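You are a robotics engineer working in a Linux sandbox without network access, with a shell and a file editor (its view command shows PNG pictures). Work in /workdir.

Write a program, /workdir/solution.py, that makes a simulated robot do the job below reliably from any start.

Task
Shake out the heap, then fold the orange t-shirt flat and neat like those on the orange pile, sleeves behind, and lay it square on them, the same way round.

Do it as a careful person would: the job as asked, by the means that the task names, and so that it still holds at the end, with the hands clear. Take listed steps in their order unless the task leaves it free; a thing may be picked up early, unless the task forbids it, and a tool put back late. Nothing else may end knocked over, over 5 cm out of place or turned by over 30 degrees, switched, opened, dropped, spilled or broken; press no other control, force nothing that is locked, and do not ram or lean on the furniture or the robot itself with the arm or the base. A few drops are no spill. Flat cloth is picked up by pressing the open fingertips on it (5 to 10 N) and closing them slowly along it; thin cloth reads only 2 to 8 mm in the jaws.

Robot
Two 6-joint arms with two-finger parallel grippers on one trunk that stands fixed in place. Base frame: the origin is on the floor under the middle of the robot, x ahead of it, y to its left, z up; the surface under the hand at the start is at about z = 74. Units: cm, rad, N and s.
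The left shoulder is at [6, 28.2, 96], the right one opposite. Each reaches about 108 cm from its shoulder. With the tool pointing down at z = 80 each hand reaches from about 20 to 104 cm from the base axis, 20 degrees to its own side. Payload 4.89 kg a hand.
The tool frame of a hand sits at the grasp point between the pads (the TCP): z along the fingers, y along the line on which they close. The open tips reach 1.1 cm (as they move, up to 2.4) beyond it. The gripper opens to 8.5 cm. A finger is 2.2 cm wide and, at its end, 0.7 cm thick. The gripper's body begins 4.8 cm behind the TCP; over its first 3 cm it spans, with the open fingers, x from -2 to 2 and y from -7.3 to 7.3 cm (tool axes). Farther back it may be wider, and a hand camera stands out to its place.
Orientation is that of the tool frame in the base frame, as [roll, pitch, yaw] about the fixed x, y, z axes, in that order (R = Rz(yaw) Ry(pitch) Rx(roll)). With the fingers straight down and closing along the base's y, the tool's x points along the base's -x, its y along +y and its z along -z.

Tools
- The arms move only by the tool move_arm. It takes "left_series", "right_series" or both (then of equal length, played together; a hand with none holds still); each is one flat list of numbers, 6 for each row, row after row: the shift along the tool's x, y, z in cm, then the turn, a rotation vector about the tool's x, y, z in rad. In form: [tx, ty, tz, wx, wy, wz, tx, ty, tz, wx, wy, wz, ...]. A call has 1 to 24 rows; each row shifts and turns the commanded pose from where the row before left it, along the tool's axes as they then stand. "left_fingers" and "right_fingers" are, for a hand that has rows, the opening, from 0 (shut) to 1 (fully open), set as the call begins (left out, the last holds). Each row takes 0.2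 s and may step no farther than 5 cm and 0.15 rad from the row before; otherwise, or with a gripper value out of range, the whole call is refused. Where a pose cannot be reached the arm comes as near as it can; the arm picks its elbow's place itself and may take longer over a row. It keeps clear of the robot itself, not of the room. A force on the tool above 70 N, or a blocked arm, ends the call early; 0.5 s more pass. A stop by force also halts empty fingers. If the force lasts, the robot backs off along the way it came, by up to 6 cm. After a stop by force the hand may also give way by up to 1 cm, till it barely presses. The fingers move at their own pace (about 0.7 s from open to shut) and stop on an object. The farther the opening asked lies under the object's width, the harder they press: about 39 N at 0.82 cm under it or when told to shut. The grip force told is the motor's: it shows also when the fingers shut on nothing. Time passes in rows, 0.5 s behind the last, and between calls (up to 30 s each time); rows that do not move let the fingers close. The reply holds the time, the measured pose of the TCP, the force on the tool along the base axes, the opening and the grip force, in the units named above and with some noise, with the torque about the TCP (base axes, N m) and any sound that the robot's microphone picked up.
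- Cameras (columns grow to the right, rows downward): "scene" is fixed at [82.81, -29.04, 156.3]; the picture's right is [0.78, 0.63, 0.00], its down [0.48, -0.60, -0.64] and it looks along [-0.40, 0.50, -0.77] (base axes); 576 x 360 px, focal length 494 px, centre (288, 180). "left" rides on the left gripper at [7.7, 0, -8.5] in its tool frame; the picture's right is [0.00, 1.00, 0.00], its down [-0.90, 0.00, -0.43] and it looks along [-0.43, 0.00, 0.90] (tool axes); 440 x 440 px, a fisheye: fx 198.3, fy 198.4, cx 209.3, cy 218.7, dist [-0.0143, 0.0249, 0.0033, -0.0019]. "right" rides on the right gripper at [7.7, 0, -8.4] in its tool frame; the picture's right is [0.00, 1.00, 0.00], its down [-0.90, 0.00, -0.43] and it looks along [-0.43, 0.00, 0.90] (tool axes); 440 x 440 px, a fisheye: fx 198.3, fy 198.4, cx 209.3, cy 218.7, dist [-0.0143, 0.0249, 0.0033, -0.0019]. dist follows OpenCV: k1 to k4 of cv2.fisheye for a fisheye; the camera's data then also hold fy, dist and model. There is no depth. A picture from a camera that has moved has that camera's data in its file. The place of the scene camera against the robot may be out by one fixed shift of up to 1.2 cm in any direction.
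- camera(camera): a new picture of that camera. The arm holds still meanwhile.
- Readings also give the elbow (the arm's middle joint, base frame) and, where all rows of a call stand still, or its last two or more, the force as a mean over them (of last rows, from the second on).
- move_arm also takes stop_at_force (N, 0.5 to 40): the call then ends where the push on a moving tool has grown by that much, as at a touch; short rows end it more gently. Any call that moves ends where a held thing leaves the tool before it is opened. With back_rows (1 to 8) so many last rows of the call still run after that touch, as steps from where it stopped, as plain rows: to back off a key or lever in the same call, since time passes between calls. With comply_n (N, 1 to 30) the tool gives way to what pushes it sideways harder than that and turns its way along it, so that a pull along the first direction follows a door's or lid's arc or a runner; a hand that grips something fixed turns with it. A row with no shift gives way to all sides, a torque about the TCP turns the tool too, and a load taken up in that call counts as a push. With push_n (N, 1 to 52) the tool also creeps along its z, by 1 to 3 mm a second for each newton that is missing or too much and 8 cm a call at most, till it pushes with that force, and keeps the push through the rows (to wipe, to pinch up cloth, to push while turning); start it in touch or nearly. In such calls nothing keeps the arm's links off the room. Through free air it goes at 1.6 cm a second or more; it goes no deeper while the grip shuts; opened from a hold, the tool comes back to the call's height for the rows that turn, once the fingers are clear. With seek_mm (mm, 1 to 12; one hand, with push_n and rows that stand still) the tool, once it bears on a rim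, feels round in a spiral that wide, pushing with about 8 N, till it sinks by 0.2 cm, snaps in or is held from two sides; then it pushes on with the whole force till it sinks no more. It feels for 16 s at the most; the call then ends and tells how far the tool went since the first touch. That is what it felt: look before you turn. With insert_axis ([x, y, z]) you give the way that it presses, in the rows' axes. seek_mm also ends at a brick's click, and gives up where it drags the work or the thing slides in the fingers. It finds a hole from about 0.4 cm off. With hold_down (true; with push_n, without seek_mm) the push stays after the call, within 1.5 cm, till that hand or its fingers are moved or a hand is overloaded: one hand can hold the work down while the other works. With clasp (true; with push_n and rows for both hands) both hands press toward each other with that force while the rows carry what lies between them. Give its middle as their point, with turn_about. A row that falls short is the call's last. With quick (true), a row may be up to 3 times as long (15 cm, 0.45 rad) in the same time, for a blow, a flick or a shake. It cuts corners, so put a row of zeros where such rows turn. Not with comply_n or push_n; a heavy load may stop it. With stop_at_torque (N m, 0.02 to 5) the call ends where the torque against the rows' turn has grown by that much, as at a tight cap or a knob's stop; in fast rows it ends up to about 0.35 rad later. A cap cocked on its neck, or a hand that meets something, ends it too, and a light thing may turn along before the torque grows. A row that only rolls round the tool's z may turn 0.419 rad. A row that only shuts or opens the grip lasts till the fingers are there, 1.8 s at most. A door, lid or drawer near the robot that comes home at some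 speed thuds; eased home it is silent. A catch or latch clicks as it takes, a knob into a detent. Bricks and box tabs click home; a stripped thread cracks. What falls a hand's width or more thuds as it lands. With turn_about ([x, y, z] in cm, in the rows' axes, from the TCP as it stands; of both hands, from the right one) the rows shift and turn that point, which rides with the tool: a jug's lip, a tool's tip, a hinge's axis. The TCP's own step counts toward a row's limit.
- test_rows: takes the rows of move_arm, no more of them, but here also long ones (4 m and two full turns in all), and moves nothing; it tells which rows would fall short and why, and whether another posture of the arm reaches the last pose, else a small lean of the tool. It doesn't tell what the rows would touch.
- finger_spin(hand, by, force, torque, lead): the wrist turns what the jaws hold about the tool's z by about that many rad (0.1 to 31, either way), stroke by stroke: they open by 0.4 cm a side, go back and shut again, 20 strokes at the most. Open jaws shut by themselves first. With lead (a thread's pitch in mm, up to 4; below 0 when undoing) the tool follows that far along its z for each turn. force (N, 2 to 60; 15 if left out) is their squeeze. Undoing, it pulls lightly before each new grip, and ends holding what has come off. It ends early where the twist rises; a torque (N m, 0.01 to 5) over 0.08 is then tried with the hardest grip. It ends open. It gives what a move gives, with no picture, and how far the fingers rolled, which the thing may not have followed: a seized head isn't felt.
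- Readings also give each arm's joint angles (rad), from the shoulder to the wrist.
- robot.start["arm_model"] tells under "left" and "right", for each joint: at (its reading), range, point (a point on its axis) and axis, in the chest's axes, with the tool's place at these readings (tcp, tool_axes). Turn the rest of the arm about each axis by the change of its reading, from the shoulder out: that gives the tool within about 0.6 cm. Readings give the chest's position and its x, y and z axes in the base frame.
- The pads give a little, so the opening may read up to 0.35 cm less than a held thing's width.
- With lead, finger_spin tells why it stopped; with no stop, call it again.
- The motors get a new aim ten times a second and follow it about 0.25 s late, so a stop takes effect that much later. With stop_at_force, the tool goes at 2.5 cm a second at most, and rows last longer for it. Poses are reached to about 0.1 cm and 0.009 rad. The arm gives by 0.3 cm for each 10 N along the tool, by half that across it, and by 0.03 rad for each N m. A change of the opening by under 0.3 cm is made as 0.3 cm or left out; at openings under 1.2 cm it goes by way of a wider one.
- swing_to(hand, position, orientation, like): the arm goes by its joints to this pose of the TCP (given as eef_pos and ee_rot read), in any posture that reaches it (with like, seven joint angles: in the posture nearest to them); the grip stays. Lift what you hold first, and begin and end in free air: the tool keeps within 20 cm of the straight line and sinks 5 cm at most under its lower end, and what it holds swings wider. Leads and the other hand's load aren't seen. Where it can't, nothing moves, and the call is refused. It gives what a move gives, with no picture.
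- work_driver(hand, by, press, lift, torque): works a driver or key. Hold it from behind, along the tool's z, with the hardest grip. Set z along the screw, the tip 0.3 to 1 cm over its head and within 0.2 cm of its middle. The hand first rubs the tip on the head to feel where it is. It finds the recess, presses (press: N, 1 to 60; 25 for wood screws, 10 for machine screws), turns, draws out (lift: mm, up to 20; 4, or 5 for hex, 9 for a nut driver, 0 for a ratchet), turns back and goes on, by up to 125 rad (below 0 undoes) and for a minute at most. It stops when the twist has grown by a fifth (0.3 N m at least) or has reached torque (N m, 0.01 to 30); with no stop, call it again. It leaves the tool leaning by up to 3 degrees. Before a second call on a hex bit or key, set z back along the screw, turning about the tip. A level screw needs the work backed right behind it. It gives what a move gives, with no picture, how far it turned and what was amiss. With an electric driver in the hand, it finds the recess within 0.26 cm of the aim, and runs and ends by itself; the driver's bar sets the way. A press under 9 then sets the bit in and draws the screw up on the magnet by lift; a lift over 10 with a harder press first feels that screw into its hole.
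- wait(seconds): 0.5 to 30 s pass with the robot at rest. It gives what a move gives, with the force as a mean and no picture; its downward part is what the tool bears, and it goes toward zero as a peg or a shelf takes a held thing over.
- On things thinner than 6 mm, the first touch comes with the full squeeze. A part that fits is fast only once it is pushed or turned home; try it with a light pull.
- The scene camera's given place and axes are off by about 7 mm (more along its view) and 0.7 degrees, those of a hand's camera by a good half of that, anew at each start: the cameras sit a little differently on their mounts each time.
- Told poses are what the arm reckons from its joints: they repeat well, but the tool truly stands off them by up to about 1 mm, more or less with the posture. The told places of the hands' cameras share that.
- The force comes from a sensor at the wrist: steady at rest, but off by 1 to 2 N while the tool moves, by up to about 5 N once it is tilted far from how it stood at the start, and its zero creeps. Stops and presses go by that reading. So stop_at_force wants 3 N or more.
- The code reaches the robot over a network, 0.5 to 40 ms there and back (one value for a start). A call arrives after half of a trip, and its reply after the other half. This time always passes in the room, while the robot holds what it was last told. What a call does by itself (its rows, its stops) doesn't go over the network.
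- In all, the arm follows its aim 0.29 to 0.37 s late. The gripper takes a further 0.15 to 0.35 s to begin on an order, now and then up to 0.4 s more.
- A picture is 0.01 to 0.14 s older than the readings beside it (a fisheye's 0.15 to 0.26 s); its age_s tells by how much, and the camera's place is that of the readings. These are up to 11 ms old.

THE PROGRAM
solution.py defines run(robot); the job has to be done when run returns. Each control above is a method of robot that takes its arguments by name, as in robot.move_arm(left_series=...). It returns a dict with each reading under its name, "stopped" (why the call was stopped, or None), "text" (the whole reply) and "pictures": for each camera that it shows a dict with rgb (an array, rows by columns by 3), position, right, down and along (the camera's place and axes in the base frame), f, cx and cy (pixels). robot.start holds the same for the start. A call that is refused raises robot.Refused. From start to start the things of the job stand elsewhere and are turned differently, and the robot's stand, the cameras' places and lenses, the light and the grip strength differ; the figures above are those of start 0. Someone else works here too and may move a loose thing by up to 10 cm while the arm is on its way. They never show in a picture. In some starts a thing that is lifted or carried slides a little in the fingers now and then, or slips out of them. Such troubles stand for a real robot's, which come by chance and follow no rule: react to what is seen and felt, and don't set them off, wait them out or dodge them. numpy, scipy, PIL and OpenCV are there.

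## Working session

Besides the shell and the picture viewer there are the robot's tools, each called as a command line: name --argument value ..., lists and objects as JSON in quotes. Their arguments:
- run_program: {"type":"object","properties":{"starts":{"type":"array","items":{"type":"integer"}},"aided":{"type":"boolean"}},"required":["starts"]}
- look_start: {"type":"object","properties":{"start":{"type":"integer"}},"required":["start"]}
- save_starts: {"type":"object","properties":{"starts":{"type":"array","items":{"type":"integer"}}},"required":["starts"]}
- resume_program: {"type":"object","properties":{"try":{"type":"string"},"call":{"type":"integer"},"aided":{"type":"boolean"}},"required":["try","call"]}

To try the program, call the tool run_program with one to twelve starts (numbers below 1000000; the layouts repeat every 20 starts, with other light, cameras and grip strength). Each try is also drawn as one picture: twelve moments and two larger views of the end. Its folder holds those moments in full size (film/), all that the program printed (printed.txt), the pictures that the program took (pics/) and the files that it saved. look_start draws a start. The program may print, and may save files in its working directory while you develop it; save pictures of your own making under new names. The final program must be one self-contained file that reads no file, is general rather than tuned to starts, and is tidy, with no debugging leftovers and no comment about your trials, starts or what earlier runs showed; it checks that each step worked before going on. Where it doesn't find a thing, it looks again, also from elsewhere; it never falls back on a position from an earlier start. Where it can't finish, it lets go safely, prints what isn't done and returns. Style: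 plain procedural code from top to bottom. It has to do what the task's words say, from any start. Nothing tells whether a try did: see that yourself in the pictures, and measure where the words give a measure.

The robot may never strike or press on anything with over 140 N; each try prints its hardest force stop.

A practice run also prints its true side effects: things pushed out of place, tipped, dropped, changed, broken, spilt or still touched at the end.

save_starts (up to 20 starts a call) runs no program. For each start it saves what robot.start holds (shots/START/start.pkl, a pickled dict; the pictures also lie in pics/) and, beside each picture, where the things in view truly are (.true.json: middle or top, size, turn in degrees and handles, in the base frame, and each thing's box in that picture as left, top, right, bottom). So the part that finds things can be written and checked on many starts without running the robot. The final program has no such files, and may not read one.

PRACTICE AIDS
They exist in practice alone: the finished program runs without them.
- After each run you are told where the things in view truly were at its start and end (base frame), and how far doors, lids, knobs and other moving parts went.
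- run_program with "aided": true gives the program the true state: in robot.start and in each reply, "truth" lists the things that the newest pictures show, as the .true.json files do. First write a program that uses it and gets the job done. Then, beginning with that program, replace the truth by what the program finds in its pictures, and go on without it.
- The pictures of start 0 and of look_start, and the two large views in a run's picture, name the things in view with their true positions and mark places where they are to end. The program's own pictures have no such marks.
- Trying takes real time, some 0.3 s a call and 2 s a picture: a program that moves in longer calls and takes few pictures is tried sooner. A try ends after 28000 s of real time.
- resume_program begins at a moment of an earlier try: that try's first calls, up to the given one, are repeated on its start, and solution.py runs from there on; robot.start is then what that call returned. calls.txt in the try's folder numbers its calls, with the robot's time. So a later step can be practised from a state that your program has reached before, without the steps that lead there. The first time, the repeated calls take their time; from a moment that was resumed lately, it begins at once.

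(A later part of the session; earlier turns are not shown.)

```bash
cd /workdir && sed -n 1,420p core.py
```

```text
"""Shake out a heaped orange t-shirt, fold it and lay it on the pile of folded ones."""
import cv2
import numpy as np
from scipy.ndimage import map_coordinates
from scipy.optimize import least_squares
from scipy.spatial.transform import Rotation

HANDS = ("left", "right")
SIDE = {"left": 1, "right": -1}
TABLE = 74.0
FULL_GAP = 8.5
EMPTY_GAP = 0.08
ONE_LAYER_GAP = 0.265

# The top-down map of the table: its first cell, its cell size and its cells' places.
MAP_ORIGIN = np.array([12.0, -55.0])
CELL = 0.25
MAP_XY = MAP_ORIGIN + CELL * np.stack(np.mgrid[0:400, 0:520], -1)

# The spread-out shirt, measured from the middle of its hem.
HALF_WIDTH = 15.7
LENGTH = 43.0
HEM_FOLD, SHOULDER_FOLD = 8.8, 9.8
PACKET_LENGTH = 22.5
NECK = np.array([[41.3, 0.0], [41.4, 2.0], [41.9, 3.7], [42.5, 5.0], [41.5, 6.3], [40.6, 7.5]])
TOP_EDGE = np.array([[41.3, 0.0], [42.4, 5.3], [40.6, 7.5], [39.7, 9.4], [38.8, 12.0]])

state = {}


class Setback(Exception):
    """A step did not work out."""


# ---------------------------------------------------------------- geometry

def unit(v):
    return np.asarray(v, float) / (np.linalg.norm(v) + 1e-9)


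def across(v):
    """The level direction a quarter turn to the left of v."""
    return np.array([-v[1], v[0]])


def axes_of(along):
    return np.array([along, across(along)])


def heading(v):
    return np.degrees(np.arctan2(v[1], v[0]))


def at_height(xy, z):
    return np.array([xy[0], xy[1], z], float)


def tool_down(yaw=0.0, lean=(0.0, 0.0)):
    """Fingers down and turned by yaw; then pointed toward the level vector lean, by its length in degrees."""
    tilt = Rotation.from_rotvec(np.radians([lean[1], -lean[0], 0.0]))
    return (tilt * Rotation.from_euler("z", yaw, degrees=True)).as_matrix() @ np.diag([-1.0, 1.0, -1.0])


def tip_reach(gap):
    """How far the fingertips stand beyond the TCP at this opening."""
    return np.sqrt(5.715 ** 2 - (gap / 2 - 0.55) ** 2) - 3.29


def tips_at(xy, height, axes, gap=0.0):
    """The pose with the fingertips' middle over xy and their lowest corner at this height over the table."""
    drop = 1.1 * abs(axes[2, 0]) + (gap / 2 + 0.7) * abs(axes[2, 1])
    return at_height(xy, TABLE + height + drop) - tip_reach(gap) * axes[:, 2], axes


# ---------------------------------------------------------------- motion

def reading(hand, name):
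    return np.array(state["reply"][f"{hand}_{name}"], float)


def measured_pose(hand):
    return reading(hand, "eef_pos"), Rotation.from_euler("xyz", reading(hand, "ee_rot")).as_matrix()


def turn_between(a, b):
    return Rotation.from_matrix(a.T @ b).as_rotvec()


def play(tracks, gaps=None, **options):
    """Send each hand through its list of poses, one pose a row."""
    count = len(next(iter(tracks.values())))
    for first in range(0, count, 24):
        call = dict(options)
        for hand, track in tracks.items():
            place, axes = state["aim"][hand]
            rows = []
            for next_place, next_axes in track[first:first + 24]:
                rows += [*(axes.T @ (next_place - place)), *turn_between(axes, next_axes)]
                place, axes = next_place, next_axes
            call[f"{hand}_series"] = [float(v) for v in rows]
            state["aim"][hand] = place, axes
            if gaps and hand in gaps:
                call[f"{hand}_fingers"] = float(gaps[hand] / FULL_GAP)
        state["reply"] = state["robot"].move_arm(**call)
        stopped = state["reply"]["stopped"]
        short = False
        for hand in tracks:
            place, axes = measured_pose(hand)
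            missed = "out of reach" in state["reply"]["text"] and np.linalg.norm(place - state["aim"][hand][0]) > 0.6
            if missed:
                print("MISSED", hand, state["aim"][hand][0].round(1), place, state["reply"]["text"].replace("\n", " | "))
            if stopped or missed or "push_n" in options:
                state["aim"][hand] = place, axes
            short |= missed
        if stopped or short:
            state["aim"].update({hand: measured_pose(hand) for hand in tracks})
            raise Setback(f"a move ended early ({stopped or 'out of reach'})")


def pose_numbers(hand, pose):
    """A pose as place, yaw and lean, with the yaw in the range that this hand's wrist covers."""
    place, axes = pose
    lean = unit(axes[:2, 2]) * np.degrees(np.arccos(np.clip(-axes[2, 2], -1, 1)))
    yaw = heading(-(tool_down() @ tool_down(0, lean).T @ axes)[:2, 0])
    return np.array([*place, (yaw + 35 * SIDE[hand] + 180) % 360 - 180 - 35 * SIDE[hand], *lean])


def move(ways, gaps=None, step=4.5, **options):
    """Move the hands together in straight lines through their poses, step cm a row at most."""
    turn = min(24, 2.2 * step) if step > 5 else 8
    if step > 5:
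        options["quick"] = True
    stops = {hand: [pose_numbers(hand, pose) for pose in [state["aim"][hand], *way]] for hand, way in ways.items()}
    legs = np.diff(list(stops.values()), axis=1)
    swing = np.linalg.norm(legs[..., 4:], axis=-1)
    sizes = np.maximum(np.linalg.norm(legs[..., :3], axis=-1) / step, np.hypot(abs(legs[..., 3]) + 0.6 * swing, swing) / turn)
    counts = np.maximum(np.ceil(sizes.max(0)), 1).astype(int)
    play({hand: [(row[:3], tool_down(row[3], row[4:])) for start, end, count in zip(stop, stop[1:], counts)
                 for row in np.linspace(start, end, count + 1)[1:]] for hand, stop in stops.items()}, gaps, **options)


def travel(poses, gaps=None):
    """Take both hands through free air to their poses, keeping them apart on the way."""
    ways = {hand: [] for hand in HANDS}
    for pair in (state["aim"], poses):
        apart = pair["left"][0] - pair["right"][0]
        room = 26 - np.linalg.norm(apart[:2])
        if room > 2:
            for hand in HANDS:
                ways[hand].append((pair[hand][0] + SIDE[hand] * room / 2 * at_height(unit(apart[:2]), 0) + (0, 0, 3), pair[hand][1]))
    move({hand: ways[hand] + [poses[hand]] for hand in HANDS}, gaps, step=9)


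def shifted(hand, shift):
    place, axes = state["aim"][hand]
    return place + shift, axes


def set_fingers(hands, gap, **options):
    play({hand: [state["aim"][hand]] for hand in hands}, {hand: gap for hand in hands}, **options)


def holding(hand):
    return reading(hand, "finger_gap") > EMPTY_GAP


def check_hold(hands):
    for hand in hands:
        if not holding(hand):
            raise Setback(f"the {hand} hand holds no cloth")


def pinch(grips, gap=4.2, inward=None):
    """Press the open fingertips on the cloth at each hand's (place, axes) and close them along it.

    With inward, a hand that has caught only the upper layer tries again farther in that direction.
    """
    travel({hand: tips_at(xy, 12, axes, gap) for hand, (xy, axes) in grips.items()}, {hand: gap for hand in grips})
    for second_try in (False, True):
        move({hand: [tips_at(xy, 1.8, axes, gap), tips_at(xy, 0.4, axes, gap)] for hand, (xy, axes) in grips.items()})
        trace("down")
        set_fingers(grips, 0, push_n=6)
        trace("shut")
        thin = [hand for hand in grips if reading(hand, "finger_gap") < ONE_LAYER_GAP]
        if second_try or inward is None or not thin:
            break
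        set_fingers(thin, gap + 1)
        move({hand: [shifted(hand, (0, 0, 3))] for hand in thin})
        grips, gap = {hand: (grips[hand][0] + inward, grips[hand][1]) for hand in thin}, gap + 1
    check_hold(HANDS)


# ---------------------------------------------------------------- vision

def picture(camera):
    return state["robot"].camera(camera=camera)["pictures"][camera]


def project(pic, points):
    """The pixels of points in a hand camera's picture, and whether each is in view ahead of the fingers."""
    rays = points - np.asarray(pic["position"])
    x, y, z = (rays @ np.asarray(pic[name]) for name in ("right", "down", "along"))
    radius = np.hypot(x, y) + 1e-9
    angle = np.arctan2(radius, z)
    scale = angle * np.polyval([*pic["dist"][::-1], 1.0], angle ** 2) / radius
    pixels = np.stack([pic["cx"] + pic["f"] * scale * x, pic["cy"] + pic["fy"] * scale * y], -1)
    inside = np.all((pixels > 3) & (pixels < np.array(pic["rgb"].shape[1::-1]) - 4), -1)
    return pixels.astype(np.float32), inside & (angle < 1.03) & (y < 0.1 * z)


def disc(radius):
    size = 2 * int(round(radius / CELL)) + 1
    return cv2.getStructuringElement(cv2.MORPH_ELLIPSE, (size, size))


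def morph(mask, operation, radius):
    return cv2.morphologyEx(mask.astype(np.uint8), operation, disc(radius)) > 0


def depth_inside(mask):
    """Each cell's distance from the mask's outline in cm, negative outside."""
    inner, outer = (cv2.distanceTransform(m.astype(np.uint8), cv2.DIST_L2, 5) for m in (mask, ~mask))
    return CELL * np.where(mask, inner - 0.5, 0.5 - outer)


def outlines(mask):
    return cv2.findContours(mask.astype(np.uint8), cv2.RETR_EXTERNAL, cv2.CHAIN_APPROX_NONE)[0]


def filled(contours):
    return cv2.drawContours(np.zeros(MAP_XY.shape[:2], np.uint8), contours, -1, 1, cv2.FILLED) > 0


def sample(layer, xy):
    """A map layer's values at these places."""
    cells = (np.asarray(xy) - MAP_ORIGIN) / CELL
    return map_coordinates(layer, cells.reshape(-1, 2).T, float, order=1, mode="nearest").reshape(cells.shape[:-1])


def top_view(pic, height):
    """What a picture shows on the level at this height over the table, as map layers."""
    pixels, seen = project(pic, np.dstack([MAP_XY, np.full(MAP_XY.shape[:2], TABLE + height)]))
    rgb = cv2.remap(cv2.GaussianBlur(pic["rgb"], (0, 0), 0.6).astype(np.float32), pixels, None, cv2.INTER_LINEAR) + 2
    red, yellow = np.log(rgb[..., 0] / rgb[..., 1]), np.log(rgb[..., 1] / rgb[..., 2])
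    grey = seen & (abs(red) < 0.15) & (abs(yellow) < 0.2) & (rgb[..., 1] > 50) & (rgb.max(-1) < 245)
    if grey.any():
        red, yellow = red - np.median(red[grey]), yellow - np.median(yellow[grey])
    orange = seen & (red > np.where(rgb[..., 0] > 240, 0.2, 0.33)) & (red > 0.75 * yellow) & (yellow > 0.12)
    orange = morph(orange, cv2.MORPH_OPEN, 0.25)
    cloth = filled(outlines(morph(orange, cv2.MORPH_CLOSE, 1.0)))
    pale = seen & ~orange
    if orange.any():
        pale &= rgb[..., 1] > 1.35 * np.median(rgb[..., 1][orange])
    coloured = morph(seen & (red + yellow > 0.19) & (rgb[..., 0] > 25), cv2.MORPH_OPEN, 0.75)
    return {"seen": seen, "depth": depth_inside(cloth), "pale": pale, "coloured": coloured}


def merged_view(pics, height):
    """The mean of several pictures' top views."""
    views = [top_view(pic, height) for pic in pics]
    count = sum(view["seen"].astype(float) for view in views)
    depth = sum(np.clip(view["depth"], -3, 3) * view["seen"] for view in views) / np.maximum(count, 1)
    return {"seen": count > 0, "cloth": (depth > 0) & (count > 0),
            "pale": np.any([view["pale"] for view in views], 0),
            "coloured": (count > 0) & np.all([view["coloured"] | ~view["seen"] for view in views], 0)}


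def patches(view):
    """The separate pieces of orange cloth in a view, largest first."""
    found = sorted(outlines(view["cloth"]), key=cv2.contourArea, reverse=True)
    return [filled([contour]) for contour in found if cv2.contourArea(contour) * CELL ** 2 > 80]


def outline(mask):
    return MAP_ORIGIN + CELL * max(outlines(mask), key=len)[:, 0, ::-1]


def area(mask):
    return mask.sum() * CELL ** 2


def squareness(mask):
    hull = cv2.convexHull(outline(mask).astype(np.float32))
    return cv2.contourArea(hull) / np.prod(cv2.minAreaRect(hull)[1])


def corners(mask):
    """The places where the outline juts out, each with the share of its surroundings that is cloth."""
    edge = outline(mask)
    kernel = disc(4.5).astype(np.float32)
    share = sample(cv2.filter2D(mask.astype(np.float32), -1, kernel / kernel.sum()), edge)
    found = []
    for i in np.argsort(share):
        near = np.linalg.norm(edge - edge[i], axis=1) < 3.5
        if share[i] < 0.44 and share[i] <= share[near].min() and all(np.linalg.norm(edge[i] - p) > 3.5 for p, _ in found):
            found.append((edge[i], share[i]))
    return found


def grip_point(mask, corner, radius=2.8):
    """A place just inside a corner of the cloth."""
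    return MAP_XY[mask & (np.linalg.norm(MAP_XY - corner, axis=-1) < radius)].mean(0)


def hem_candidates(mask):
    """Straight ends of the hem's width between square corners, as (misfit, middle, direction into the cloth)."""
    depth = depth_inside(mask)
    shape = np.array([[0, w] for w in np.linspace(-14, 14, 11)]
                     + [[u, side * HALF_WIDTH] for u in np.linspace(1.5, 16, 6) for side in (-1, 1)])
    points = [p for p, _ in corners(mask)]
    found = []
    for i, p in enumerate(points):
        for q in points[:i]:
            if not 26 < np.linalg.norm(p - q) < 35:
                continue
            middle, inward = (p + q) / 2, across(unit(p - q))
            if sample(depth, middle + 6 * inward) < sample(depth, middle - 6 * inward):
                inward = -inward
            misfit = abs(sample(depth, middle + shape @ [inward, across(inward)])).mean()
            found.append((misfit, middle, inward, p, q))
    return sorted(found, key=lambda candidate: candidate[0])


def top_misfit(mask, middle, inward):
    """How far the outline lies from where a spread-out shirt with this hem has its shoulders and neck."""
    shape = np.vstack([TOP_EDGE, TOP_EDGE[1:] * (1, -1)])
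    return abs(sample(depth_inside(mask), middle + shape @ [inward, across(inward)])).mean()


def hull_of(mask):
    return filled([cv2.convexHull(max(outlines(mask), key=len))])


def print_of(view, mask):
    return view["pale"] & morph(hull_of(mask), cv2.MORPH_ERODE, 1.0)


def face_up(view, mask, middle, inward):
    """Whether the print shows where a shirt with this hem has it."""
    local = (MAP_XY[print_of(view, mask)] - middle) @ axes_of(inward).T
    shown = ((abs(local[:, 0] - 22) < 5) & (abs(local[:, 1]) < 7)).sum() * CELL ** 2
    print("  print", shown)
    return shown > 33


# ---------------------------------------------------------------- looking round

def look_down(middle, spread=13.0, height=42.0, pitch=0.0):
    """Hold both hands over a place, fingers open, and take their pictures."""
    axes = tool_down(0, (pitch, 0))
    travel({hand: (at_height(middle + (8.5, SIDE[hand] * spread), TABLE + height), axes) for hand in HANDS},
           {hand: FULL_GAP for hand in HANDS})
    move({hand: [state["aim"][hand]] for hand in HANDS})
    return [picture(hand) for hand in HANDS]


def find_work_place(view, shirt):
    """The middle of the roomiest bare stretch of table that both arms reach well."""
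    blocked = (view["coloured"] & ~morph(shirt, cv2.MORPH_DILATE, 3.0)) | ~view["seen"]
    room = -depth_inside(blocked)
    xs, ys = np.meshgrid(np.arange(54.0, 61.0), np.arange(-12.0, 18.0))
    middles = np.stack([xs.ravel(), ys.ravel()], -1)
    spine = np.array([[x, 0] for x in np.arange(-4.0, 19.0, 2)])
    clearance = sample(room, middles[:, None] + spine).min(1)
    return middles[np.argmax(clearance - 0.02 * abs(middles[:, 1]) - 0.05 * abs(middles[:, 0] - 56))]


def look_at_table():
    """Find the heap, the pile and a place to work."""
    for middle, spread, height in (((56, 3), 18, 44), ((62, 8), 26, 40), ((50, 0), 14, 50)):
        pics = look_down(np.array(middle, float), spread, height)
        move({"left": [(state["aim"]["left"][0], tool_down(0, (16, 0)))]}, step=10)
        view = merged_view(pics + [picture("left")], 2.0)
        found = sorted(patches(view)[:2], key=squareness)
        if len(found) == 2 and squareness(found[1]) > 0.87:
            state["pile"] = MAP_XY[found[1]].mean(0)
            state["work"] = find_work_place(view, found[0])
            return pics
    raise Setback("the heap and the pile were not both found")


def find_shirt(pics, height=0.8):
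    view = merged_view(pics, height)
    found = [mask for mask in patches(view) if np.linalg.norm(MAP_XY[mask].mean(0) - state["pile"]) > 16]
    if not found:
        raise Setback("the shirt is not in view")
    return view, found[0]


# ---------------------------------------------------------------- shaking out

def pair_pose(middle, half, height, lean=20.0, line=(0.0, 1.0), tilt=(0.0, 0.0)):
    """Both hands' poses for holding cloth stretched along a line, which runs from the right hand to the left."""
    line = np.asarray(line)
    poses = {}
    for hand in HANDS:
        xy = middle + SIDE[hand] * half * line
        strain = max(1.2 * (xy[0] - 74), 2.5 * (np.linalg.norm(xy - (6, 28.2 * SIDE[hand])) - 77))
        forward = np.array([np.clip(strain + 0.45 * height, 0, 28), 0.0])
        poses[hand] = tips_at(xy, height, tool_down(heading(line) + state["grip_yaw"][hand], forward + tilt - SIDE[hand] * lean * line))
    return poses


def pinch_pair(left, right, inward):
    """Pinch the cloth at two places, across the line between them. Returns that line's middle, half length and direction."""
    middle, line, half = (left + right) / 2, unit(left - right), np.linalg.norm(left - right) / 2
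    outward = {"left": 180, "right": 0}
    state["grip_yaw"] = {hand: yaw + 180 * (np.cos(np.radians(heading(line) + yaw)) < -0.6) for hand, yaw in outward.items()}
    poses = pair_pose(middle, half, 0, pinch_lean(half), line)
    pinch({hand: (xy, poses[hand][1]) for hand, xy in zip(HANDS, (left, right))}, inward=inward)
    return middle, half, line


def pinch_lean(half):
    return 20 if half < 13 else 8


def move_pair(poses, **options):
    move({hand: [pose[hand] for pose in poses] for hand in HANDS}, **options)
```

```bash
cd /workdir && sed -n 420,740p core.py
```

```text
def pull_between_hands():
    return (reading("right", "wrist_force")[1] - reading("left", "wrist_force")[1]) / 2


def stretch(middle, half, height, step):
    """Move the hands apart until the cloth between them pulls. Returns half the distance at which it is just taut."""
    slack, pull = pull_between_hands(), 0.0
    while half < 27 and pull < 1.8:
        half += step
        move_pair([pair_pose(middle, half, height, 35)])
        pull = pull_between_hands() - slack
        print("  half %.1f pull %.1f" % (half, pull))
    check_hold(HANDS)
    return half - np.clip((pull - 2.0) / 4, 0.0, step)


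def hang_up(left, right, hang, height, slack, inward=None):
    """Lift the cloth by two places and turn it across the robot's front. Returns half the hands' distance."""
    middle, half, line = pinch_pair(left, right, inward)
    lean = pinch_lean(half)
    rising = [pair_pose(middle, half, 4, lean, line)]
    half = max(half - slack, 6.5)
    for part in np.linspace(0, 1, 7)[1:]:
        angle = np.radians(90 + min(1, 1.3 * (1 - part)) * ((heading(line) + 90) % 360 - 180))
        rising.append(pair_pose(middle + (hang - middle) * part, half, 4 + (height - 4) * min(1, 1.25 * part),
                                lean + (35 - lean) * part, (np.cos(angle), np.sin(angle))))
    move_pair(rising, step=6)
    check_hold(HANDS)
    trace("lifted")
    return half


def shake(hang, half, height):
    """Shake the hanging cloth."""
    flicks = [pair_pose(hang + (x, 0), half - 0.4, height + z, 35) for x, z in ((3, 7), (3, 7), (-3, -4), (-3, -4))]
    move_pair(flicks * 2 + [pair_pose(hang, half, height, 35)], step=14.5)
    check_hold(HANDS)
    trace("shaken")


def let_go(middle, half, draw):
    check_hold(HANDS)
    set_fingers(HANDS, 3.5)
    move_pair([pair_pose(middle + (1.5 * draw, 0), half + 1, 10, 10)], step=9)


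def shake_and_lay(first, second, body=None, turn_over=False):
    """Shake the cloth out by two places and draw it over the table. Returns the direction in which the hands drew.

    body is the direction in which the cloth lies from the two places; with it, the same face comes up again
    unless turn_over is set.
    """
    middle, line = (first + second) / 2, unit(first - second)
    left, right = (first, second) if line[1] + 0.012 * (middle[1] - 3) * line[0] > 0 else (second, first)
    draw = 1.0 if body is None else np.sign(body @ across(left - right)) * (-1 if turn_over else 1)
    work, ahead = state["work"], np.array([draw, 0.0])
    slack, step = (1.0, 1.7) if body is None else (0.2, 0.9)
    half = stretch(work - 6 * ahead, hang_up(left, right, work - 6 * ahead, 50, slack, body), 50, step)
    shake(work - 6 * ahead, half, 50)
    move_pair([pair_pose(work + x * ahead, half, height, lean)
               for x, height, lean in ((-24, 47, 30), (-19, 39, 28), (16, 5, 15), (20, 1.2, 10))])
    let_go(work + 20 * ahead, half, draw)
    return ahead


def choose_grips(mask, last):
    """Two corners of crumpled cloth to lift it by."""
    found = corners(mask)
    if last is None:
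        pairs = [(np.linalg.norm(p - q) - 15 * (a + b), p, q) for p, a in found for q, b in found]
    else:
        draw = last
        tail = max(found, key=lambda corner: -corner[0] @ draw - 25 * corner[1])[0]
        pairs = [(-abs(np.linalg.norm(tail - q) - 32) / 3 - 25 * b - 0.1 * (q @ draw), tail, q)
                 for q, b in found if np.linalg.norm(tail - q) > 17]
    return max(pairs, key=lambda pair: pair[0])[1:]


# ---------------------------------------------------------------- folding

def fit_body(mask, middle, inward):
    """The middle of the hem and the direction from there to the middle of the neck."""
    depth = depth_inside(mask)

    def hem_misfit(p):
        shape = np.array([[0, v] for v in np.linspace(-13, 13, 11)] + [[u, s * p[3]] for u in range(2, 20, 3) for s in (-1, 1)])
        return sample(depth, p[:2] + shape @ axes_of((np.cos(p[2]), np.sin(p[2]))))

    hem = least_squares(hem_misfit, [*middle, np.arctan2(inward[1], inward[0]), HALF_WIDTH], loss="soft_l1", f_scale=0.3).x
    frame = axes_of((np.cos(hem[2]), np.sin(hem[2])))
    shape = np.vstack([NECK, NECK[1:] * (1, -1)])
    fits = [least_squares(lambda p: sample(depth, hem[:2] + (shape + p) @ frame), [0.1, v], loss="soft_l1", f_scale=0.3)
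            for v in (-2.5, 0.1, 2.5)]
    best = min(fits, key=lambda fit: fit.cost)
    neck = hem[:2] + (NECK[0] + best.x) @ frame
    print("  fit hem", hem.round(2), "neck shift", best.x.round(2), "misfit %.2f" % abs(best.fun).mean())
    return hem[:2], neck


def outermost(mask, hem, along, direction, zone):
    """The place of the outline that lies farthest in a direction, within a zone; both in the shirt's own axes."""
    local = (outline(mask) - hem) @ axes_of(along).T
    local = local[zone(local[:, 0], local[:, 1])]
    return local[np.argmax(local @ direction)]


def fold_place():
    return np.array([54.0, state["work"][1]])


def fold_first_side(mask, hem, neck):
    """Hang the shirt from one fold line, so that this side falls behind, and draw it face down over the table."""
    along, work = unit(neck - hem), fold_place()
    top = outermost(mask, hem, along, (1, 0), lambda u, v: abs(v - SHOULDER_FOLD) < 0.5)[0]
    left, right = hem + np.array([[1.6, HEM_FOLD], [top - 1.6, SHOULDER_FOLD]]) @ axes_of(along)
    half = stretch(work + (6, 0), hang_up(left, right, work + (6, 0), 40, 0.2), 40, 0.7)
    shake(work + (6, 0), half, 40)
    move_pair([pair_pose(work + (x, 0), half, height, lean, tilt=(tilt, 0))
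               for x, height, lean, tilt in ((20, 37, 28, 0), (16, 30, 25, 0), (-9, 5, 15, 8), (-13, 1.2, 10, 12))], step=3.5)
    let_go(work - (13, 0), half, -1)


def fit_folded_side(mask):
    """The hem's end of the first fold, the axes along and away from that fold, and its distance from the neck's middle."""
    depth, edge = depth_inside(mask), outline(mask)

    def frame(turn):
        return axes_of((np.sin(turn), -np.cos(turn)))

    shape = np.array([[u, 0] for u in range(3, 37, 3)] + [[0, w] for w in range(3, 22, 3)])
    guess = [np.percentile(edge[:, 0], 10), np.percentile(edge[:, 1], 92), 0.01]
    fit = least_squares(lambda p: sample(depth, p[:2] + shape @ frame(p[2])), guess, loss="soft_l1", f_scale=0.3)
    corner, axes = fit.x[:2], frame(fit.x[2])
    neck = np.vstack([NECK, NECK[1:] * (1, -1)])
    fits = [least_squares(lambda p: sample(depth, corner + (neck + p) @ axes), [0.1, w], loss="soft_l1", f_scale=0.3)
            for w in (7, 9.3, 11.5)]
    best = min(fits, key=lambda fit: fit.cost)
    print("  fold fit", fit.x, "misfit %.2f" % abs(fit.fun).mean(), "neck", best.x, "misfit %.2f" % abs(best.fun).mean())
    return corner, axes, best.x[1]


def turn_over(grips, ends, over, rest, leans=None):
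    """Pinch the cloth at each hand's grip and carry it in an arc to its end, in the direction over."""
    yaw = {hand: (heading(over) + 45 * SIDE[hand]) % 180 - 90 - 45 * SIDE[hand] for hand in HANDS}

    def axes(hand, part):
        return tool_down(yaw[hand], -30 * part * over + (leans[hand] if leans else 0))

    pinch({hand: (grips[hand], axes(hand, 0)) for hand in HANDS}, 3.6)
    ways = {}
    for hand in HANDS:
        span = ends[hand] - grips[hand]
        ways[hand] = [tips_at(grips[hand] + span * (1 - np.cos(np.pi * part)) / 2,
                              0.4 + (rest[hand] - 0.4) * part + 0.3 * np.linalg.norm(span) * np.sin(np.pi * part), axes(hand, part))
                      for part in np.linspace(0, 1, 13)[1:]]
    move(ways, step=3.5)
    check_hold(HANDS)
    trace("over")
    [picture(c) for c in ("right", "scene")]
    set_fingers(HANDS, 3.0)
    move({hand: [shifted(hand, (*1.5 * over, 3)), tips_at(ends[hand] + 2 * over, 13, axes(hand, 0.3))] for hand in HANDS})


def fold_second_side(mask):
    """Turn the other side over onto the back, by its hem corner and its sleeve."""
    corner, axes, neck = fit_folded_side(mask)
    local = (outline(mask) - corner) @ axes.T
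    hem_edge = np.percentile(local[local[:, 0] < 6, 1], 90)
    tip = local[np.argmax(local @ (0.5, 1))]
    sleeve = (grip_point(mask, corner + tip @ axes, 3.2) - corner) @ axes.T
    places = {"left": np.array([1.8, hem_edge - 1.0]), "right": sleeve}
    widths = {"left": np.clip(2 * (hem_edge - HALF_WIDTH), 16.0, 17.0), "right": np.clip(2 * neck, 17.8, 19.0)}
    print("  width", widths["left"], widths["right"], "hem", places["left"], "tip", tip, "sleeve", sleeve)
    slack = {"left": 1.0, "right": 2.0}
    turn_over({hand: corner + place @ axes for hand, place in places.items()},
              {hand: corner + (place[0], 2 * widths[hand] + 4.0 - slack[hand] - place[1]) @ axes for hand, place in places.items()},
              -axes[1], {"left": 2.0, "right": 3.0})


def fold_in_half(mask):
    """Turn the hem over onto the collar."""
    middle, size, turn = cv2.minAreaRect(outline(mask).astype(np.float32))
    along = axes_of((np.cos(np.radians(turn)), np.sin(np.radians(turn))))[np.argmax(size)]
    along *= -np.sign(along[1])
    axes = axes_of(along)
    local = (outline(mask) - middle) @ axes.T
    top, hem = local[:, 0].max(), np.median(local[(local[:, 0] < 0) & (abs(local[:, 1]) < 6), 0])
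    low, high = np.percentile(local[local[:, 0] < hem + 5, 1], [8, 92])
    chest = np.percentile(local[abs(local[:, 0] - top + 9) < 4, 1], [10, 90])
    print("  strip", size, "hem", hem, low, high, "top", top, "chest", chest)
    start, half = hem + 2.6, (high - low) / 2 - 2.4
    end = 2 * (top - PACKET_LENGTH) - start - 2.5
    far = {hand: SIDE[hand] * (1 if middle[1] > 7 else -1) for hand in HANDS}
    turn_over({hand: middle + (start, (low + high) / 2 + far[hand] * half) @ axes for hand in HANDS},
              {hand: middle + (end, chest.mean() + far[hand] * half) @ axes for hand in HANDS}, along,
              {"left": 3.5, "right": 3.5}, {hand: (10 - 15 * far[hand]) * axes[1] for hand in HANDS})
    return along


def measure_packet(mask, along):
    """The middle of the packet's fold edge, the direction from there to its collar, its length and its width."""
    depth, edge = depth_inside(mask), outline(mask)
    guess = [np.mean(np.percentile(edge @ across(along), [10, 90])), np.percentile(edge @ along, 5), 0.01, 9.2]

    def frame(turn):
        return axes_of((np.cos(turn), np.sin(turn))) @ axes_of(along)

    def misfit(p):
        shape = np.array([[0, v] for v in np.linspace(-7, 7, 8)] + [[u, s * p[3]] for u in range(2, 19, 2) for s in (-1, 1)])
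        return sample(depth, p[0] * across(along) + p[1] * along + shape @ frame(p[2]))

    fit = least_squares(misfit, guess, loss="soft_l1", f_scale=0.3)
    start, axes = fit.x[0] * across(along) + fit.x[1] * along, frame(fit.x[2])
    local = (edge - start) @ axes.T
    print("  packet", start, axes[0], "length %.1f width %.1f misfit %.2f out %.1f" % (local[:, 0].max(), 2 * fit.x[3], abs(fit.fun).mean(), abs(local[:, 1]).max() - fit.x[3]))
    return start, axes[0], local[:, 0].max(), 2 * fit.x[3]


# ---------------------------------------------------------------- the pile

def rectangle(view, mask):
    """A folded shirt's middle, the direction from its print to its collar, its length and its width."""
    middle, size, turn = cv2.minAreaRect(cv2.convexHull(outline(mask).astype(np.float32)))
    middle, sides = np.array(middle), axes_of((np.cos(np.radians(turn)), np.sin(np.radians(turn))))
    marks = MAP_XY[print_of(view, mask)]
    if len(marks) * CELL ** 2 < 8:
        raise Setback("the print does not show")
    offset = sides @ (middle - marks.mean(0))
    long = int(np.argmax(size if max(size) > 1.5 * min(size) else abs(offset)))
    return middle, sides[long] * np.sign(offset[long]), size[long] + CELL, size[1 - long] + CELL


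def patch_at(view, place):
    found = patches(view)
    if not found:
        raise Setback("no orange cloth is in view")
    return min(found, key=lambda mask: np.linalg.norm(MAP_XY[mask].mean(0) - place))


def top_height(pics, place):
    """The height over the table at which two pictures agree best round a place."""
    spots = place + np.stack(np.mgrid[-8:8:0.25, -6:6:0.25], -1)
    heights = np.arange(1.0, 14.0, 0.2)
    likeness = []
    for height in heights:
        points = np.dstack([spots, np.full(spots.shape[:2], TABLE + height)])
        shots = [cv2.remap(pic["rgb"][..., 1].astype(np.float32), project(pic, points)[0], None, cv2.INTER_LINEAR) for pic in pics]
        likeness.append(np.corrcoef(shots[0].ravel(), shots[1].ravel())[0, 1])
    return heights[np.argmax(likeness)]


def look_at_pile():
    """Two pictures of the pile from the left hand, and the height of its top."""
    pics = []
    for side in (-7, 7):
        spot = state["pile"] + (0, side)
        spot[0] = min(spot[0] - 7, 80)
        move({"left": [(at_height(spot, TABLE + 31), tool_down(0, (18, 0)))]}, {"left": FULL_GAP}, step=10)
        move({"left": [state["aim"]["left"]]})
        pics.append(picture("left"))
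    height = top_height(pics, state["pile"])
    return merged_view(pics, height), height


def take_packet(edge, along):
    """Slide the left hand's lower finger under the middle of the fold edge and grip. Returns how deep it grips."""
    gap, axes = 6.5, tool_down(heading(along) + 90, 48 * along)
    upward = axes[:, 1] * np.sign(axes[2, 1])

    def finger_at(reach, height):
        return at_height(edge + reach * along, TABLE + height) - tip_reach(gap) * axes[:, 2] + (gap / 2 + 0.7) * upward, axes

    move({"left": [finger_at(-3, 12)]}, {"left": gap}, step=9)
    move({"left": [finger_at(-3, 1.5), finger_at(-2.5, 0.2), finger_at(-1.5, 0.0)]})
    trace("down")
    move({"left": [finger_at(2.5, 0.05)]}, step=1.0)
    trace("under")
    play({"left": [shifted("left", (0, 0, 0.06 * k)) for k in range(1, 6)]}, {"left": 0})
    trace("gripped")
    check_hold(["left"])
    [picture(c) for c in ("left", "scene")]
    return (state["aim"]["left"][0][:2] + tip_reach(0) * axes[:2, 2] - edge) @ along


def lay_on_pile(edge, along, length, pile, top):
    """Lift the packet by its fold edge, carry it to the pile and draw it onto it, collar up."""
    centre, ahead, depth, _ = pile
    grip = take_packet(edge, along)
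    print("  grip", grip)
    move({"left": [tips_at(edge + (grip + reach) * along, height, tool_down(heading(along) + 90, pitch * along))
                   for reach, height, pitch in ((3, 12, 30), (8, 20, 10), (8, 28, 0))]}, step=3)
    check_hold(["left"])
    trace("hanging")
    picture("scene")

    def over(reach, height, pitch, gap=0.0):
        """The pose with the fingertips at this reach from the place of the fold edge."""
        return tips_at(centre + (reach - depth / 2) * ahead, top + height, tool_down(heading(ahead) - 90, pitch * ahead), gap)

    far, first, second, last, extra = state["variant"]
    move({"left": [over(2, 24, 18), over(far, 21, first)],
          "right": [state["aim"]["right"], (np.array([80.0, 8, 88]), tool_down(90, (15, 45)))]}, step=3)
    check_hold(["left"])
    trace("over")
    picture("right")
    move({"left": [over(far, 16, second), over(far - 7, 10, (second + last) / 2)]}, step=2.5)
    trace("half")
    picture("right")
    move({"left": [over(far - 13.5, 4.4, last), over(grip - extra, 0.8, last, 4.2)]}, step=2.5)
    trace("drawn")
    picture("right")
    move({"left": [over(grip + 0.3, 0.5, 50, 4.2)]}, step=1.5)
    trace("laid")
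    picture("right")
    check_hold(["left"])
    set_fingers(["left"], 4.2)
    move({"left": [over(-2, 0.8, 50, 4.2), over(-5, 12, 35)]}, step=3.5)
    picture("right")
```

```bash
cd /workdir && cat dev.py m3.py build.py; echo ------; cat res.py res0.py side.py zoom.py sheet.py; echo -----; cat mock.py t3.py; ls runs
```

```text
def print(*a):
    with open("log.txt", "a") as f:
        f.write(" ".join(str(np.round(x, 2)) if isinstance(x, (float, np.ndarray)) else str(x) for x in a) + "\n")


def trace(tag):
    r = state["reply"]
    print(" ", tag, "t=%.1f" % r["time"], *["%s %s F%s gap %.2f" % (h[0], r[h + "_eef_pos"], r[h + "_wrist_force"], r[h + "_finger_gap"]) for h in HANDS])
    for t in r.get("truth") or []:
        if t["name"] == "orange t-shirt" and tag not in ("down", "shut"):
            print("      ", t["own_corners"], "neck", t["neck"], "open", t["lies_open"], "top", t["top_z"])


def begin(robot):
    state["robot"], state["reply"] = robot, robot.start
    if "left_eef_pos" not in robot.start:
        state["reply"] = robot.wait(seconds=0.5)
    state["aim"] = {hand: measured_pose(hand) for hand in HANDS}


def run(robot):
    begin(robot)
    try:
        job(robot)
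    except Exception:
        import traceback
        print("CRASH", traceback.format_exc()[-900:])


VARIANTS = [(22, 25, 38, 48, 0.5), (22, 25, 38, 48, 5), (21, 40, 55, 60, 3)]


def spread_out(pics):
    last = None
    for attempt in range(5):
        view, mask = find_shirt(pics)
        hems = hem_candidates(mask)
        print("LOOK area %.0f" % area(mask), [round(float(h[0]), 2) for h in hems[:3]])
        trace("look")
        try:
            if hems and hems[0][0] < 1.3:
                _, middle, inward, p, q = hems[0]
                face = face_up(view, mask, middle, inward)
                top = top_misfit(mask, middle, inward)
                print("HEM", middle, inward, face, top)
                if top < 1.5 and face and abs(inward[0]) > 0.9:
                    return mask, *fit_body(mask, middle, inward)
                last = shake_and_lay(grip_point(mask, p) + inward, grip_point(mask, q) + inward, inward, not face)
            else:
                p, q = choose_grips(mask, last)
                print("GRIPS", p, q)
                last = shake_and_lay(grip_point(mask, p), grip_point(mask, q))
        except Setback as e:
            print("SETBACK", e)
            set_fingers(HANDS, 4)
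            move({h: [shifted(h, (0, 0, 8))] for h in HANDS})
            last = None
        pics = look_down(state["work"])


def job(robot):
    state["variant"] = VARIANTS[KEYS.get(round(float(robot.start["pictures"]["scene"]["position"][0]), 1), 0) % len(VARIANTS)]
    print("variant", state["variant"])
    pics = look_at_table()
    work = fold_place()
    print("pile", state["pile"], "work", state["work"])
    fold_first_side(*spread_out(pics))
    view, mask = find_shirt(look_down(work, height=38))
    trace("side1")
    fold_second_side(mask)
    view, mask = find_shirt(look_down(work - (5, 0), height=36), 1.2)
    trace("side2")
    along = fold_in_half(mask)
    view, mask = find_shirt(look_down(work - (5, 10), height=32), 2.5)
    packet = measure_packet(mask, along)
    trace("packet")
    move({"right": [(np.array([78.0, -12, 96]), tool_down(90, (10, 40)))]}, step=10)
    pv, top = look_at_pile()
    pile = rectangle(pv, patch_at(pv, state["pile"]))
    print("PILE", *pile, top)
    lay_on_pile(*packet[:3], pile, top + 0.8)
    pv, top = look_at_pile()
    print("DONE", *rectangle(pv, patch_at(pv, state["pile"])), top)
    trace("end")
"""build.py main.py start... : solution.py with KEYS = {scene x: index in the list}"""
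import sys, pickle
keys={round(float(pickle.load(open(f'shots/{s}/start.pkl','rb'))['pictures']['scene']['position'][0]),1):i for i,s in enumerate(sys.argv[2:])}
assert len(keys)==len(sys.argv[2:])
open('solution.py','w').write(open('core.py').read()+open('dev.py').read()+f'\nKEYS = {keys}\n'+open(sys.argv[1]).read())
------
"""Per run: top views after side 1, side 2, half fold, and on the pile. usage: res.py runs/021_*"""
import sys, glob, re, cv2, numpy as np
from devlib import *
rows=[]
for d in sys.argv[1:]:
    log=open(d+'/log.txt').read()
    L=sorted(glob.glob(d+'/pics/*_left.png')); R=sorted(glob.glob(d+'/pics/*_right.png'))
    num=lambda f:int(f.split('/')[-1][:3])
    pairs=[l for l in L if any(0<num(r)-num(l)<=2 for r in R) and loadpic(l)['along'][2]<-0.85 and loadpic(l)['position'][0]<66]
    ims=[]
    for f,z,w in zip(pairs[-3:],(75,75.5,76.5),(48,26,26)):
        p=loadpic(f); c=p['position']; yc=c[1]-13
        if w==48: im=ortho(p,z,35,77,yc-25,yc+25,0.14)
        elif z==75.5: im=ortho(p,z,33,75,yc-25,yc+25,0.14)
        else: im=ortho(p,z,34,64,yc-15,yc+15,0.1)
        ims.append(cv2.resize(im,(im.shape[1]*300//im.shape[0],300)))
    m=re.search(r'PILE \[\s*([\d.]+)\s+([\d.]+)',log)
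    if m:
        x,y=map(float,m.groups())
        for f in L[-2:]: ims.append(cv2.resize(ortho(loadpic(f),81.5,x-15,x+15,y-15,y+15,0.1),(300,300)))
    im=np.hstack(ims); im=cv2.copyMakeBorder(im,0,2,0,max(0,1620-im.shape[1]),0)[:,:1620]
    cv2.putText(im,d.split('/')[-1],(4,14),0,0.5,(0,255,255),1); rows.append(im)
save('viz/r.png',np.vstack(rows))
"""top view of every look of a run (left camera), small"""
import sys, glob, cv2, numpy as np
from devlib import *
rows=[]
for d in sys.argv[1:]:
    L=sorted(glob.glob(d+'/pics/*_left.png')); R=sorted(glob.glob(d+'/pics/*_right.png'))
    num=lambda f:int(f.split('/')[-1][:3])
    pairs=[l for l in L if num(l)>0 and any(0<num(r)-num(l)<=2 for r in R) and loadpic(l)['along'][2]<-0.85 and loadpic(l)['position'][0]<66]
    ims=[]
    for f in pairs[1:]:
        p=loadpic(f); yc=p['position'][1]-13
        ims.append(ortho(p,74.8,28,91,yc-31,yc+32,0.21)[:300,:300])
    im=np.hstack(ims[:6]); im=cv2.copyMakeBorder(im,0,2,0,max(0,1800-im.shape[1]),0)
    cv2.putText(im,d.split('/')[-1],(4,14),0,0.5,(0,255,255),1); rows.append(im)
save('viz/r.png',np.vstack(rows))
"""side.py runs... : the last n right-camera pictures, cropped round the pile"""
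import sys, glob, re, cv2, numpy as np
from devlib import *
rows=[]; n=int(sys.argv[1])
for d in sys.argv[2:]:
    log=open(d+'/log.txt').read(); x,y=map(float,re.search(r'PILE \[\s*([\d.]+)\s+([\d.]+)',log).groups())
    ims=[]
    for f in sorted(glob.glob(d+'/pics/*_right.png'))[-n:]:
        p=loadpic(f); a=np.linspace(-20,20,360); h=np.linspace(30,-3,297)
        P=np.stack(np.broadcast_arrays(x+a[None,:],y-4,74+h[:,None]),-1)
        uv=project(p,P).astype(np.float32); im=cv2.remap(p['rgb'],uv[...,0],uv[...,1],cv2.INTER_CUBIC)
        ims.append((255*(im/255.)**0.7).astype(np.uint8))
    im=np.hstack(ims); cv2.putText(im,d.split('/')[-1],(4,14),0,0.5,(0,255,255),1); rows.append(im)
save('viz/z.png',np.vstack(rows))
import sys, cv2, numpy as np
from devlib import *
# usage: zoom.py x y z radius_px cols files...  (crops round a 3D point, upright)
P=np.array(list(map(float,sys.argv[1:4]))); r=int(sys.argv[4]); cols=int(sys.argv[5]); ims=[]
for f in sys.argv[6:]:
    p=loadpic(f); c=project(p,P); up=project(p,P+(0.3,0,1))-c
    M=cv2.getRotationMatrix2D((float(c[0]),float(c[1])),np.degrees(np.arctan2(up[0],-up[1])),240/r); M[:,2]+=240-c
    im=cv2.warpAffine(p['rgb'],M,(480,480),flags=cv2.INTER_CUBIC); cv2.putText(im,'/'.join(f.split('/')[1::2])[:-4],(4,14),0,0.45,(0,255,255),1); ims.append(im)
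while len(ims)%cols: ims.append(np.zeros_like(ims[0]))
save('viz/z.png',np.vstack([np.hstack(ims[i:i+cols]) for i in range(0,len(ims),cols)]))
import sys, glob, cv2, numpy as np
def sheet(files, out, cols=3, scale=1.0):
    ims=[]
    for f in files:
        im=cv2.imread(f)
        if im.shape[1]!=440: im=cv2.resize(im,(440,int(im.shape[0]*440/im.shape[1])),interpolation=cv2.INTER_AREA)
        im=cv2.copyMakeBorder(im,0,max(0,440-im.shape[0]),0,0,0)[:440]
        cv2.putText(im,f.split('/')[-1][:-4],(2,12),0,0.45,(0,255,255),1); ims.append(im)
    while len(ims)%cols: ims.append(np.zeros_like(ims[0]))
    im=np.vstack([np.hstack(ims[i:i+cols]) for i in range(0,len(ims),cols)])
    if scale!=1: im=cv2.resize(im,None,fx=scale,fy=scale,interpolation=cv2.INTER_CUBIC if scale>1 else cv2.INTER_AREA)
    cv2.imwrite(out,im)
if __name__=='__main__':
    sheet(sys.argv[3:], 'viz/s.png', int(sys.argv[1]), float(sys.argv[2]))
-----
"""Dry run: integrates rows, checks reach, replays given pictures."""
import numpy as np, pickle, itertools
from scipy.spatial.transform import Rotation as Rot
import kin
from devlib import loadpic
class Mock:
    class Refused(Exception): pass
    def __init__(s, pics, taut=20, start=0, check=True):
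        s.start=pickle.load(open(f'shots/{start}/start.pkl','rb')); s.t=0; s.taut=taut; s.check=check
        s.pose={h:(np.array(s.start[h+'_eef_pos'],float),Rot.from_euler('xyz',s.start[h+'_ee_rot']).as_matrix()) for h in ('left','right')}
        s.q={h:None for h in s.pose}; s.gap={h:8.5 for h in s.pose}
        s.pics={h:[p for p in pics if h in p] for h in ('left','right','scene')}; s.n=0
    def reply(s):
        r={'time':s.t,'stopped':None,'text':''}
        d=np.linalg.norm(s.pose['left'][0]-s.pose['right'][0])/2
        for h,(p,R) in s.pose.items():
            r[h+'_eef_pos']=p.round(2).tolist(); r[h+'_ee_rot']=Rot.from_matrix(R).as_euler('xyz').tolist()
            r[h+'_wrist_force']=[0,(1 if h=='right' else -1)*max(0,d-s.taut)*2.5,0]; r[h+'_finger_gap']=max(s.gap[h],0.4)
        return r
    def wait(s,seconds): s.t+=seconds; return s.reply()
    def camera(s,camera):
        l=s.pics[camera]; f=l.pop(0) if len(l)>1 else l[0]
        return {'pictures':{camera:loadpic(f)}}
    def move_arm(s,quick=False,**k):
        s.n+=1; n=0; tr={}
        for h in s.pose:
            if h+'_series' not in k: continue
            rows=np.reshape(k[h+'_series'],(-1,6)); n=len(rows); assert n<=24
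            p,R=s.pose[h]; bad=[]; tr[h]=[]
            for i,r in enumerate(rows):
                assert np.linalg.norm(r[:3])<=(15 if quick else 5) and np.linalg.norm(r[3:])<=(0.45 if quick else 0.15),(h,i,r)
                p=p+R@r[:3]; R=R@Rot.from_rotvec(r[3:]).as_matrix(); tr[h].append((p,R))
                if s.check:
                    q,e=kin.ik(h,p,R,s.q[h]); s.q[h]=q
                    if e>0.05: bad.append((i,p.round(0).tolist(),round(e,1)))
            if bad: print('UNREACHABLE call',s.n,h,bad[:2],len(bad))
            s.pose[h]=(p,R)
            if h+'_fingers' in k: assert 0<=k[h+'_fingers']<=1; s.gap[h]=8.5*k[h+'_fingers']
        for i in range(n):
            c=[(tr[h][i] if h in tr else s.pose[h]) for h in s.pose]
            pts=[np.array([p+R@o for o in ((0,0,0),(0,5,-6),(0,-5,-6),(8,0,-9),(0,0,-12),(0,0,-20))]) for p,R in c]
            d=np.linalg.norm(pts[0][:,None]-pts[1][None],axis=-1).min()
            if d<9: print('CLOSE call',s.n,i,n,round(d,1),c[0][0].round(),c[1][0].round(),np.unravel_index(np.linalg.norm(pts[0][:,None]-pts[1][None],axis=-1).argmin(),(6,6))); break
        s.t+=0.2*n+0.5+(1 if 'push_n' in k else 0)
        return s.reply()
import solution as S, numpy as np, builtins
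from mock import Mock
from devlib import loadpic
S.trace=lambda t:0; S.print=lambda *a:0
def poly(P):
    import cv2
    m=np.zeros(S.MAP_XY.shape[:2],np.uint8); cv2.fillPoly(m,[((np.array(P)-S.MAP_ORIGIN)/S.CELL)[:,::-1].round().astype(np.int32)],1); return m>0
for work,d,(c,yaw) in (((55,8),1,((85.9,42.6),0)),((58,-2),-1,((89.6,36.8),-12)),((59,14),1,((93.3,50),10)),((59,6),-1,((93,38),-10))):
    r=Mock(['runs/011_start0/pics/006_left.png'],15); S.begin(r); S.state['pile']=np.array(c); S.state['work']=work=np.array(work,float)
    S.picture=lambda c:0; S.state['variant']=(25,40,2.5,6)
    print(work,d)
    S.look_down(work)
    al=np.array([d,0.]); hem=work-d*np.array([23,0.])
    half=[(0,15.7),(26,15.7),(26,19),(33,24),(39,12),(42.5,5),(41.3,0)]
    shirt=np.array(half+[(u,-v) for u,v in half[::-1]])
    r.taut=20.5
    S.fold_first_side(poly(hem+shirt@S.axes_of(al)),hem,hem+41.3*al); print(' side1',r.n); work=S.fold_place()
    S.look_down(work,height=38)
    s2=shirt.copy(); s2[:,1]=np.maximum(s2[:,1],-9.2)
    S.fold_second_side(poly(work+(-6,21)+s2@S.axes_of((0,-1.)))); print(' side2',r.n)
    S.look_down(work-(5,0),height=36)
    s2[:,1]=np.minimum(s2[:,1],9.2)
    S.fold_in_half(poly(work+(-6,21)+s2@S.axes_of((0,-1.)))); print(' half',r.n)
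    S.look_down(work-(5,10),height=32)
    S.move({"right": [(np.array([80.0, -6, 94]), S.tool_down(90, (10, 45)))]}, step=10)
    S.lay_on_pile(work+(-6,1),np.array([0,-1.]),22.5,(np.array(c),np.array([np.cos(np.radians(yaw)),np.sin(np.radians(yaw))]),22.9,18.9),4.2)
    print(' t',r.t)
002_start0
003_start0
003_start10
004_start0
005_start0
006_start0
007_start0
008_start0
011_start0
011_start1
011_start3
011_start9
012_start0
012_start3
013_start0
014_start0
014_start11
014_start13
014_start14
014_start2
014_start3
014_start4
014_start8
015_start0
016_start0
017_start0
018_start0
019_start0
020_start0
020_start11
020_start13
020_start16
020_start3
020_start4
021_start0
021_start13
021_start16
021_start3
021_start4
021_start7
022_start0
022_start1
022_start10
022_start12
022_start13
022_start16
022_start2
022_start3
022_start4
022_start5
022_start7
022_start9
023_start5
```

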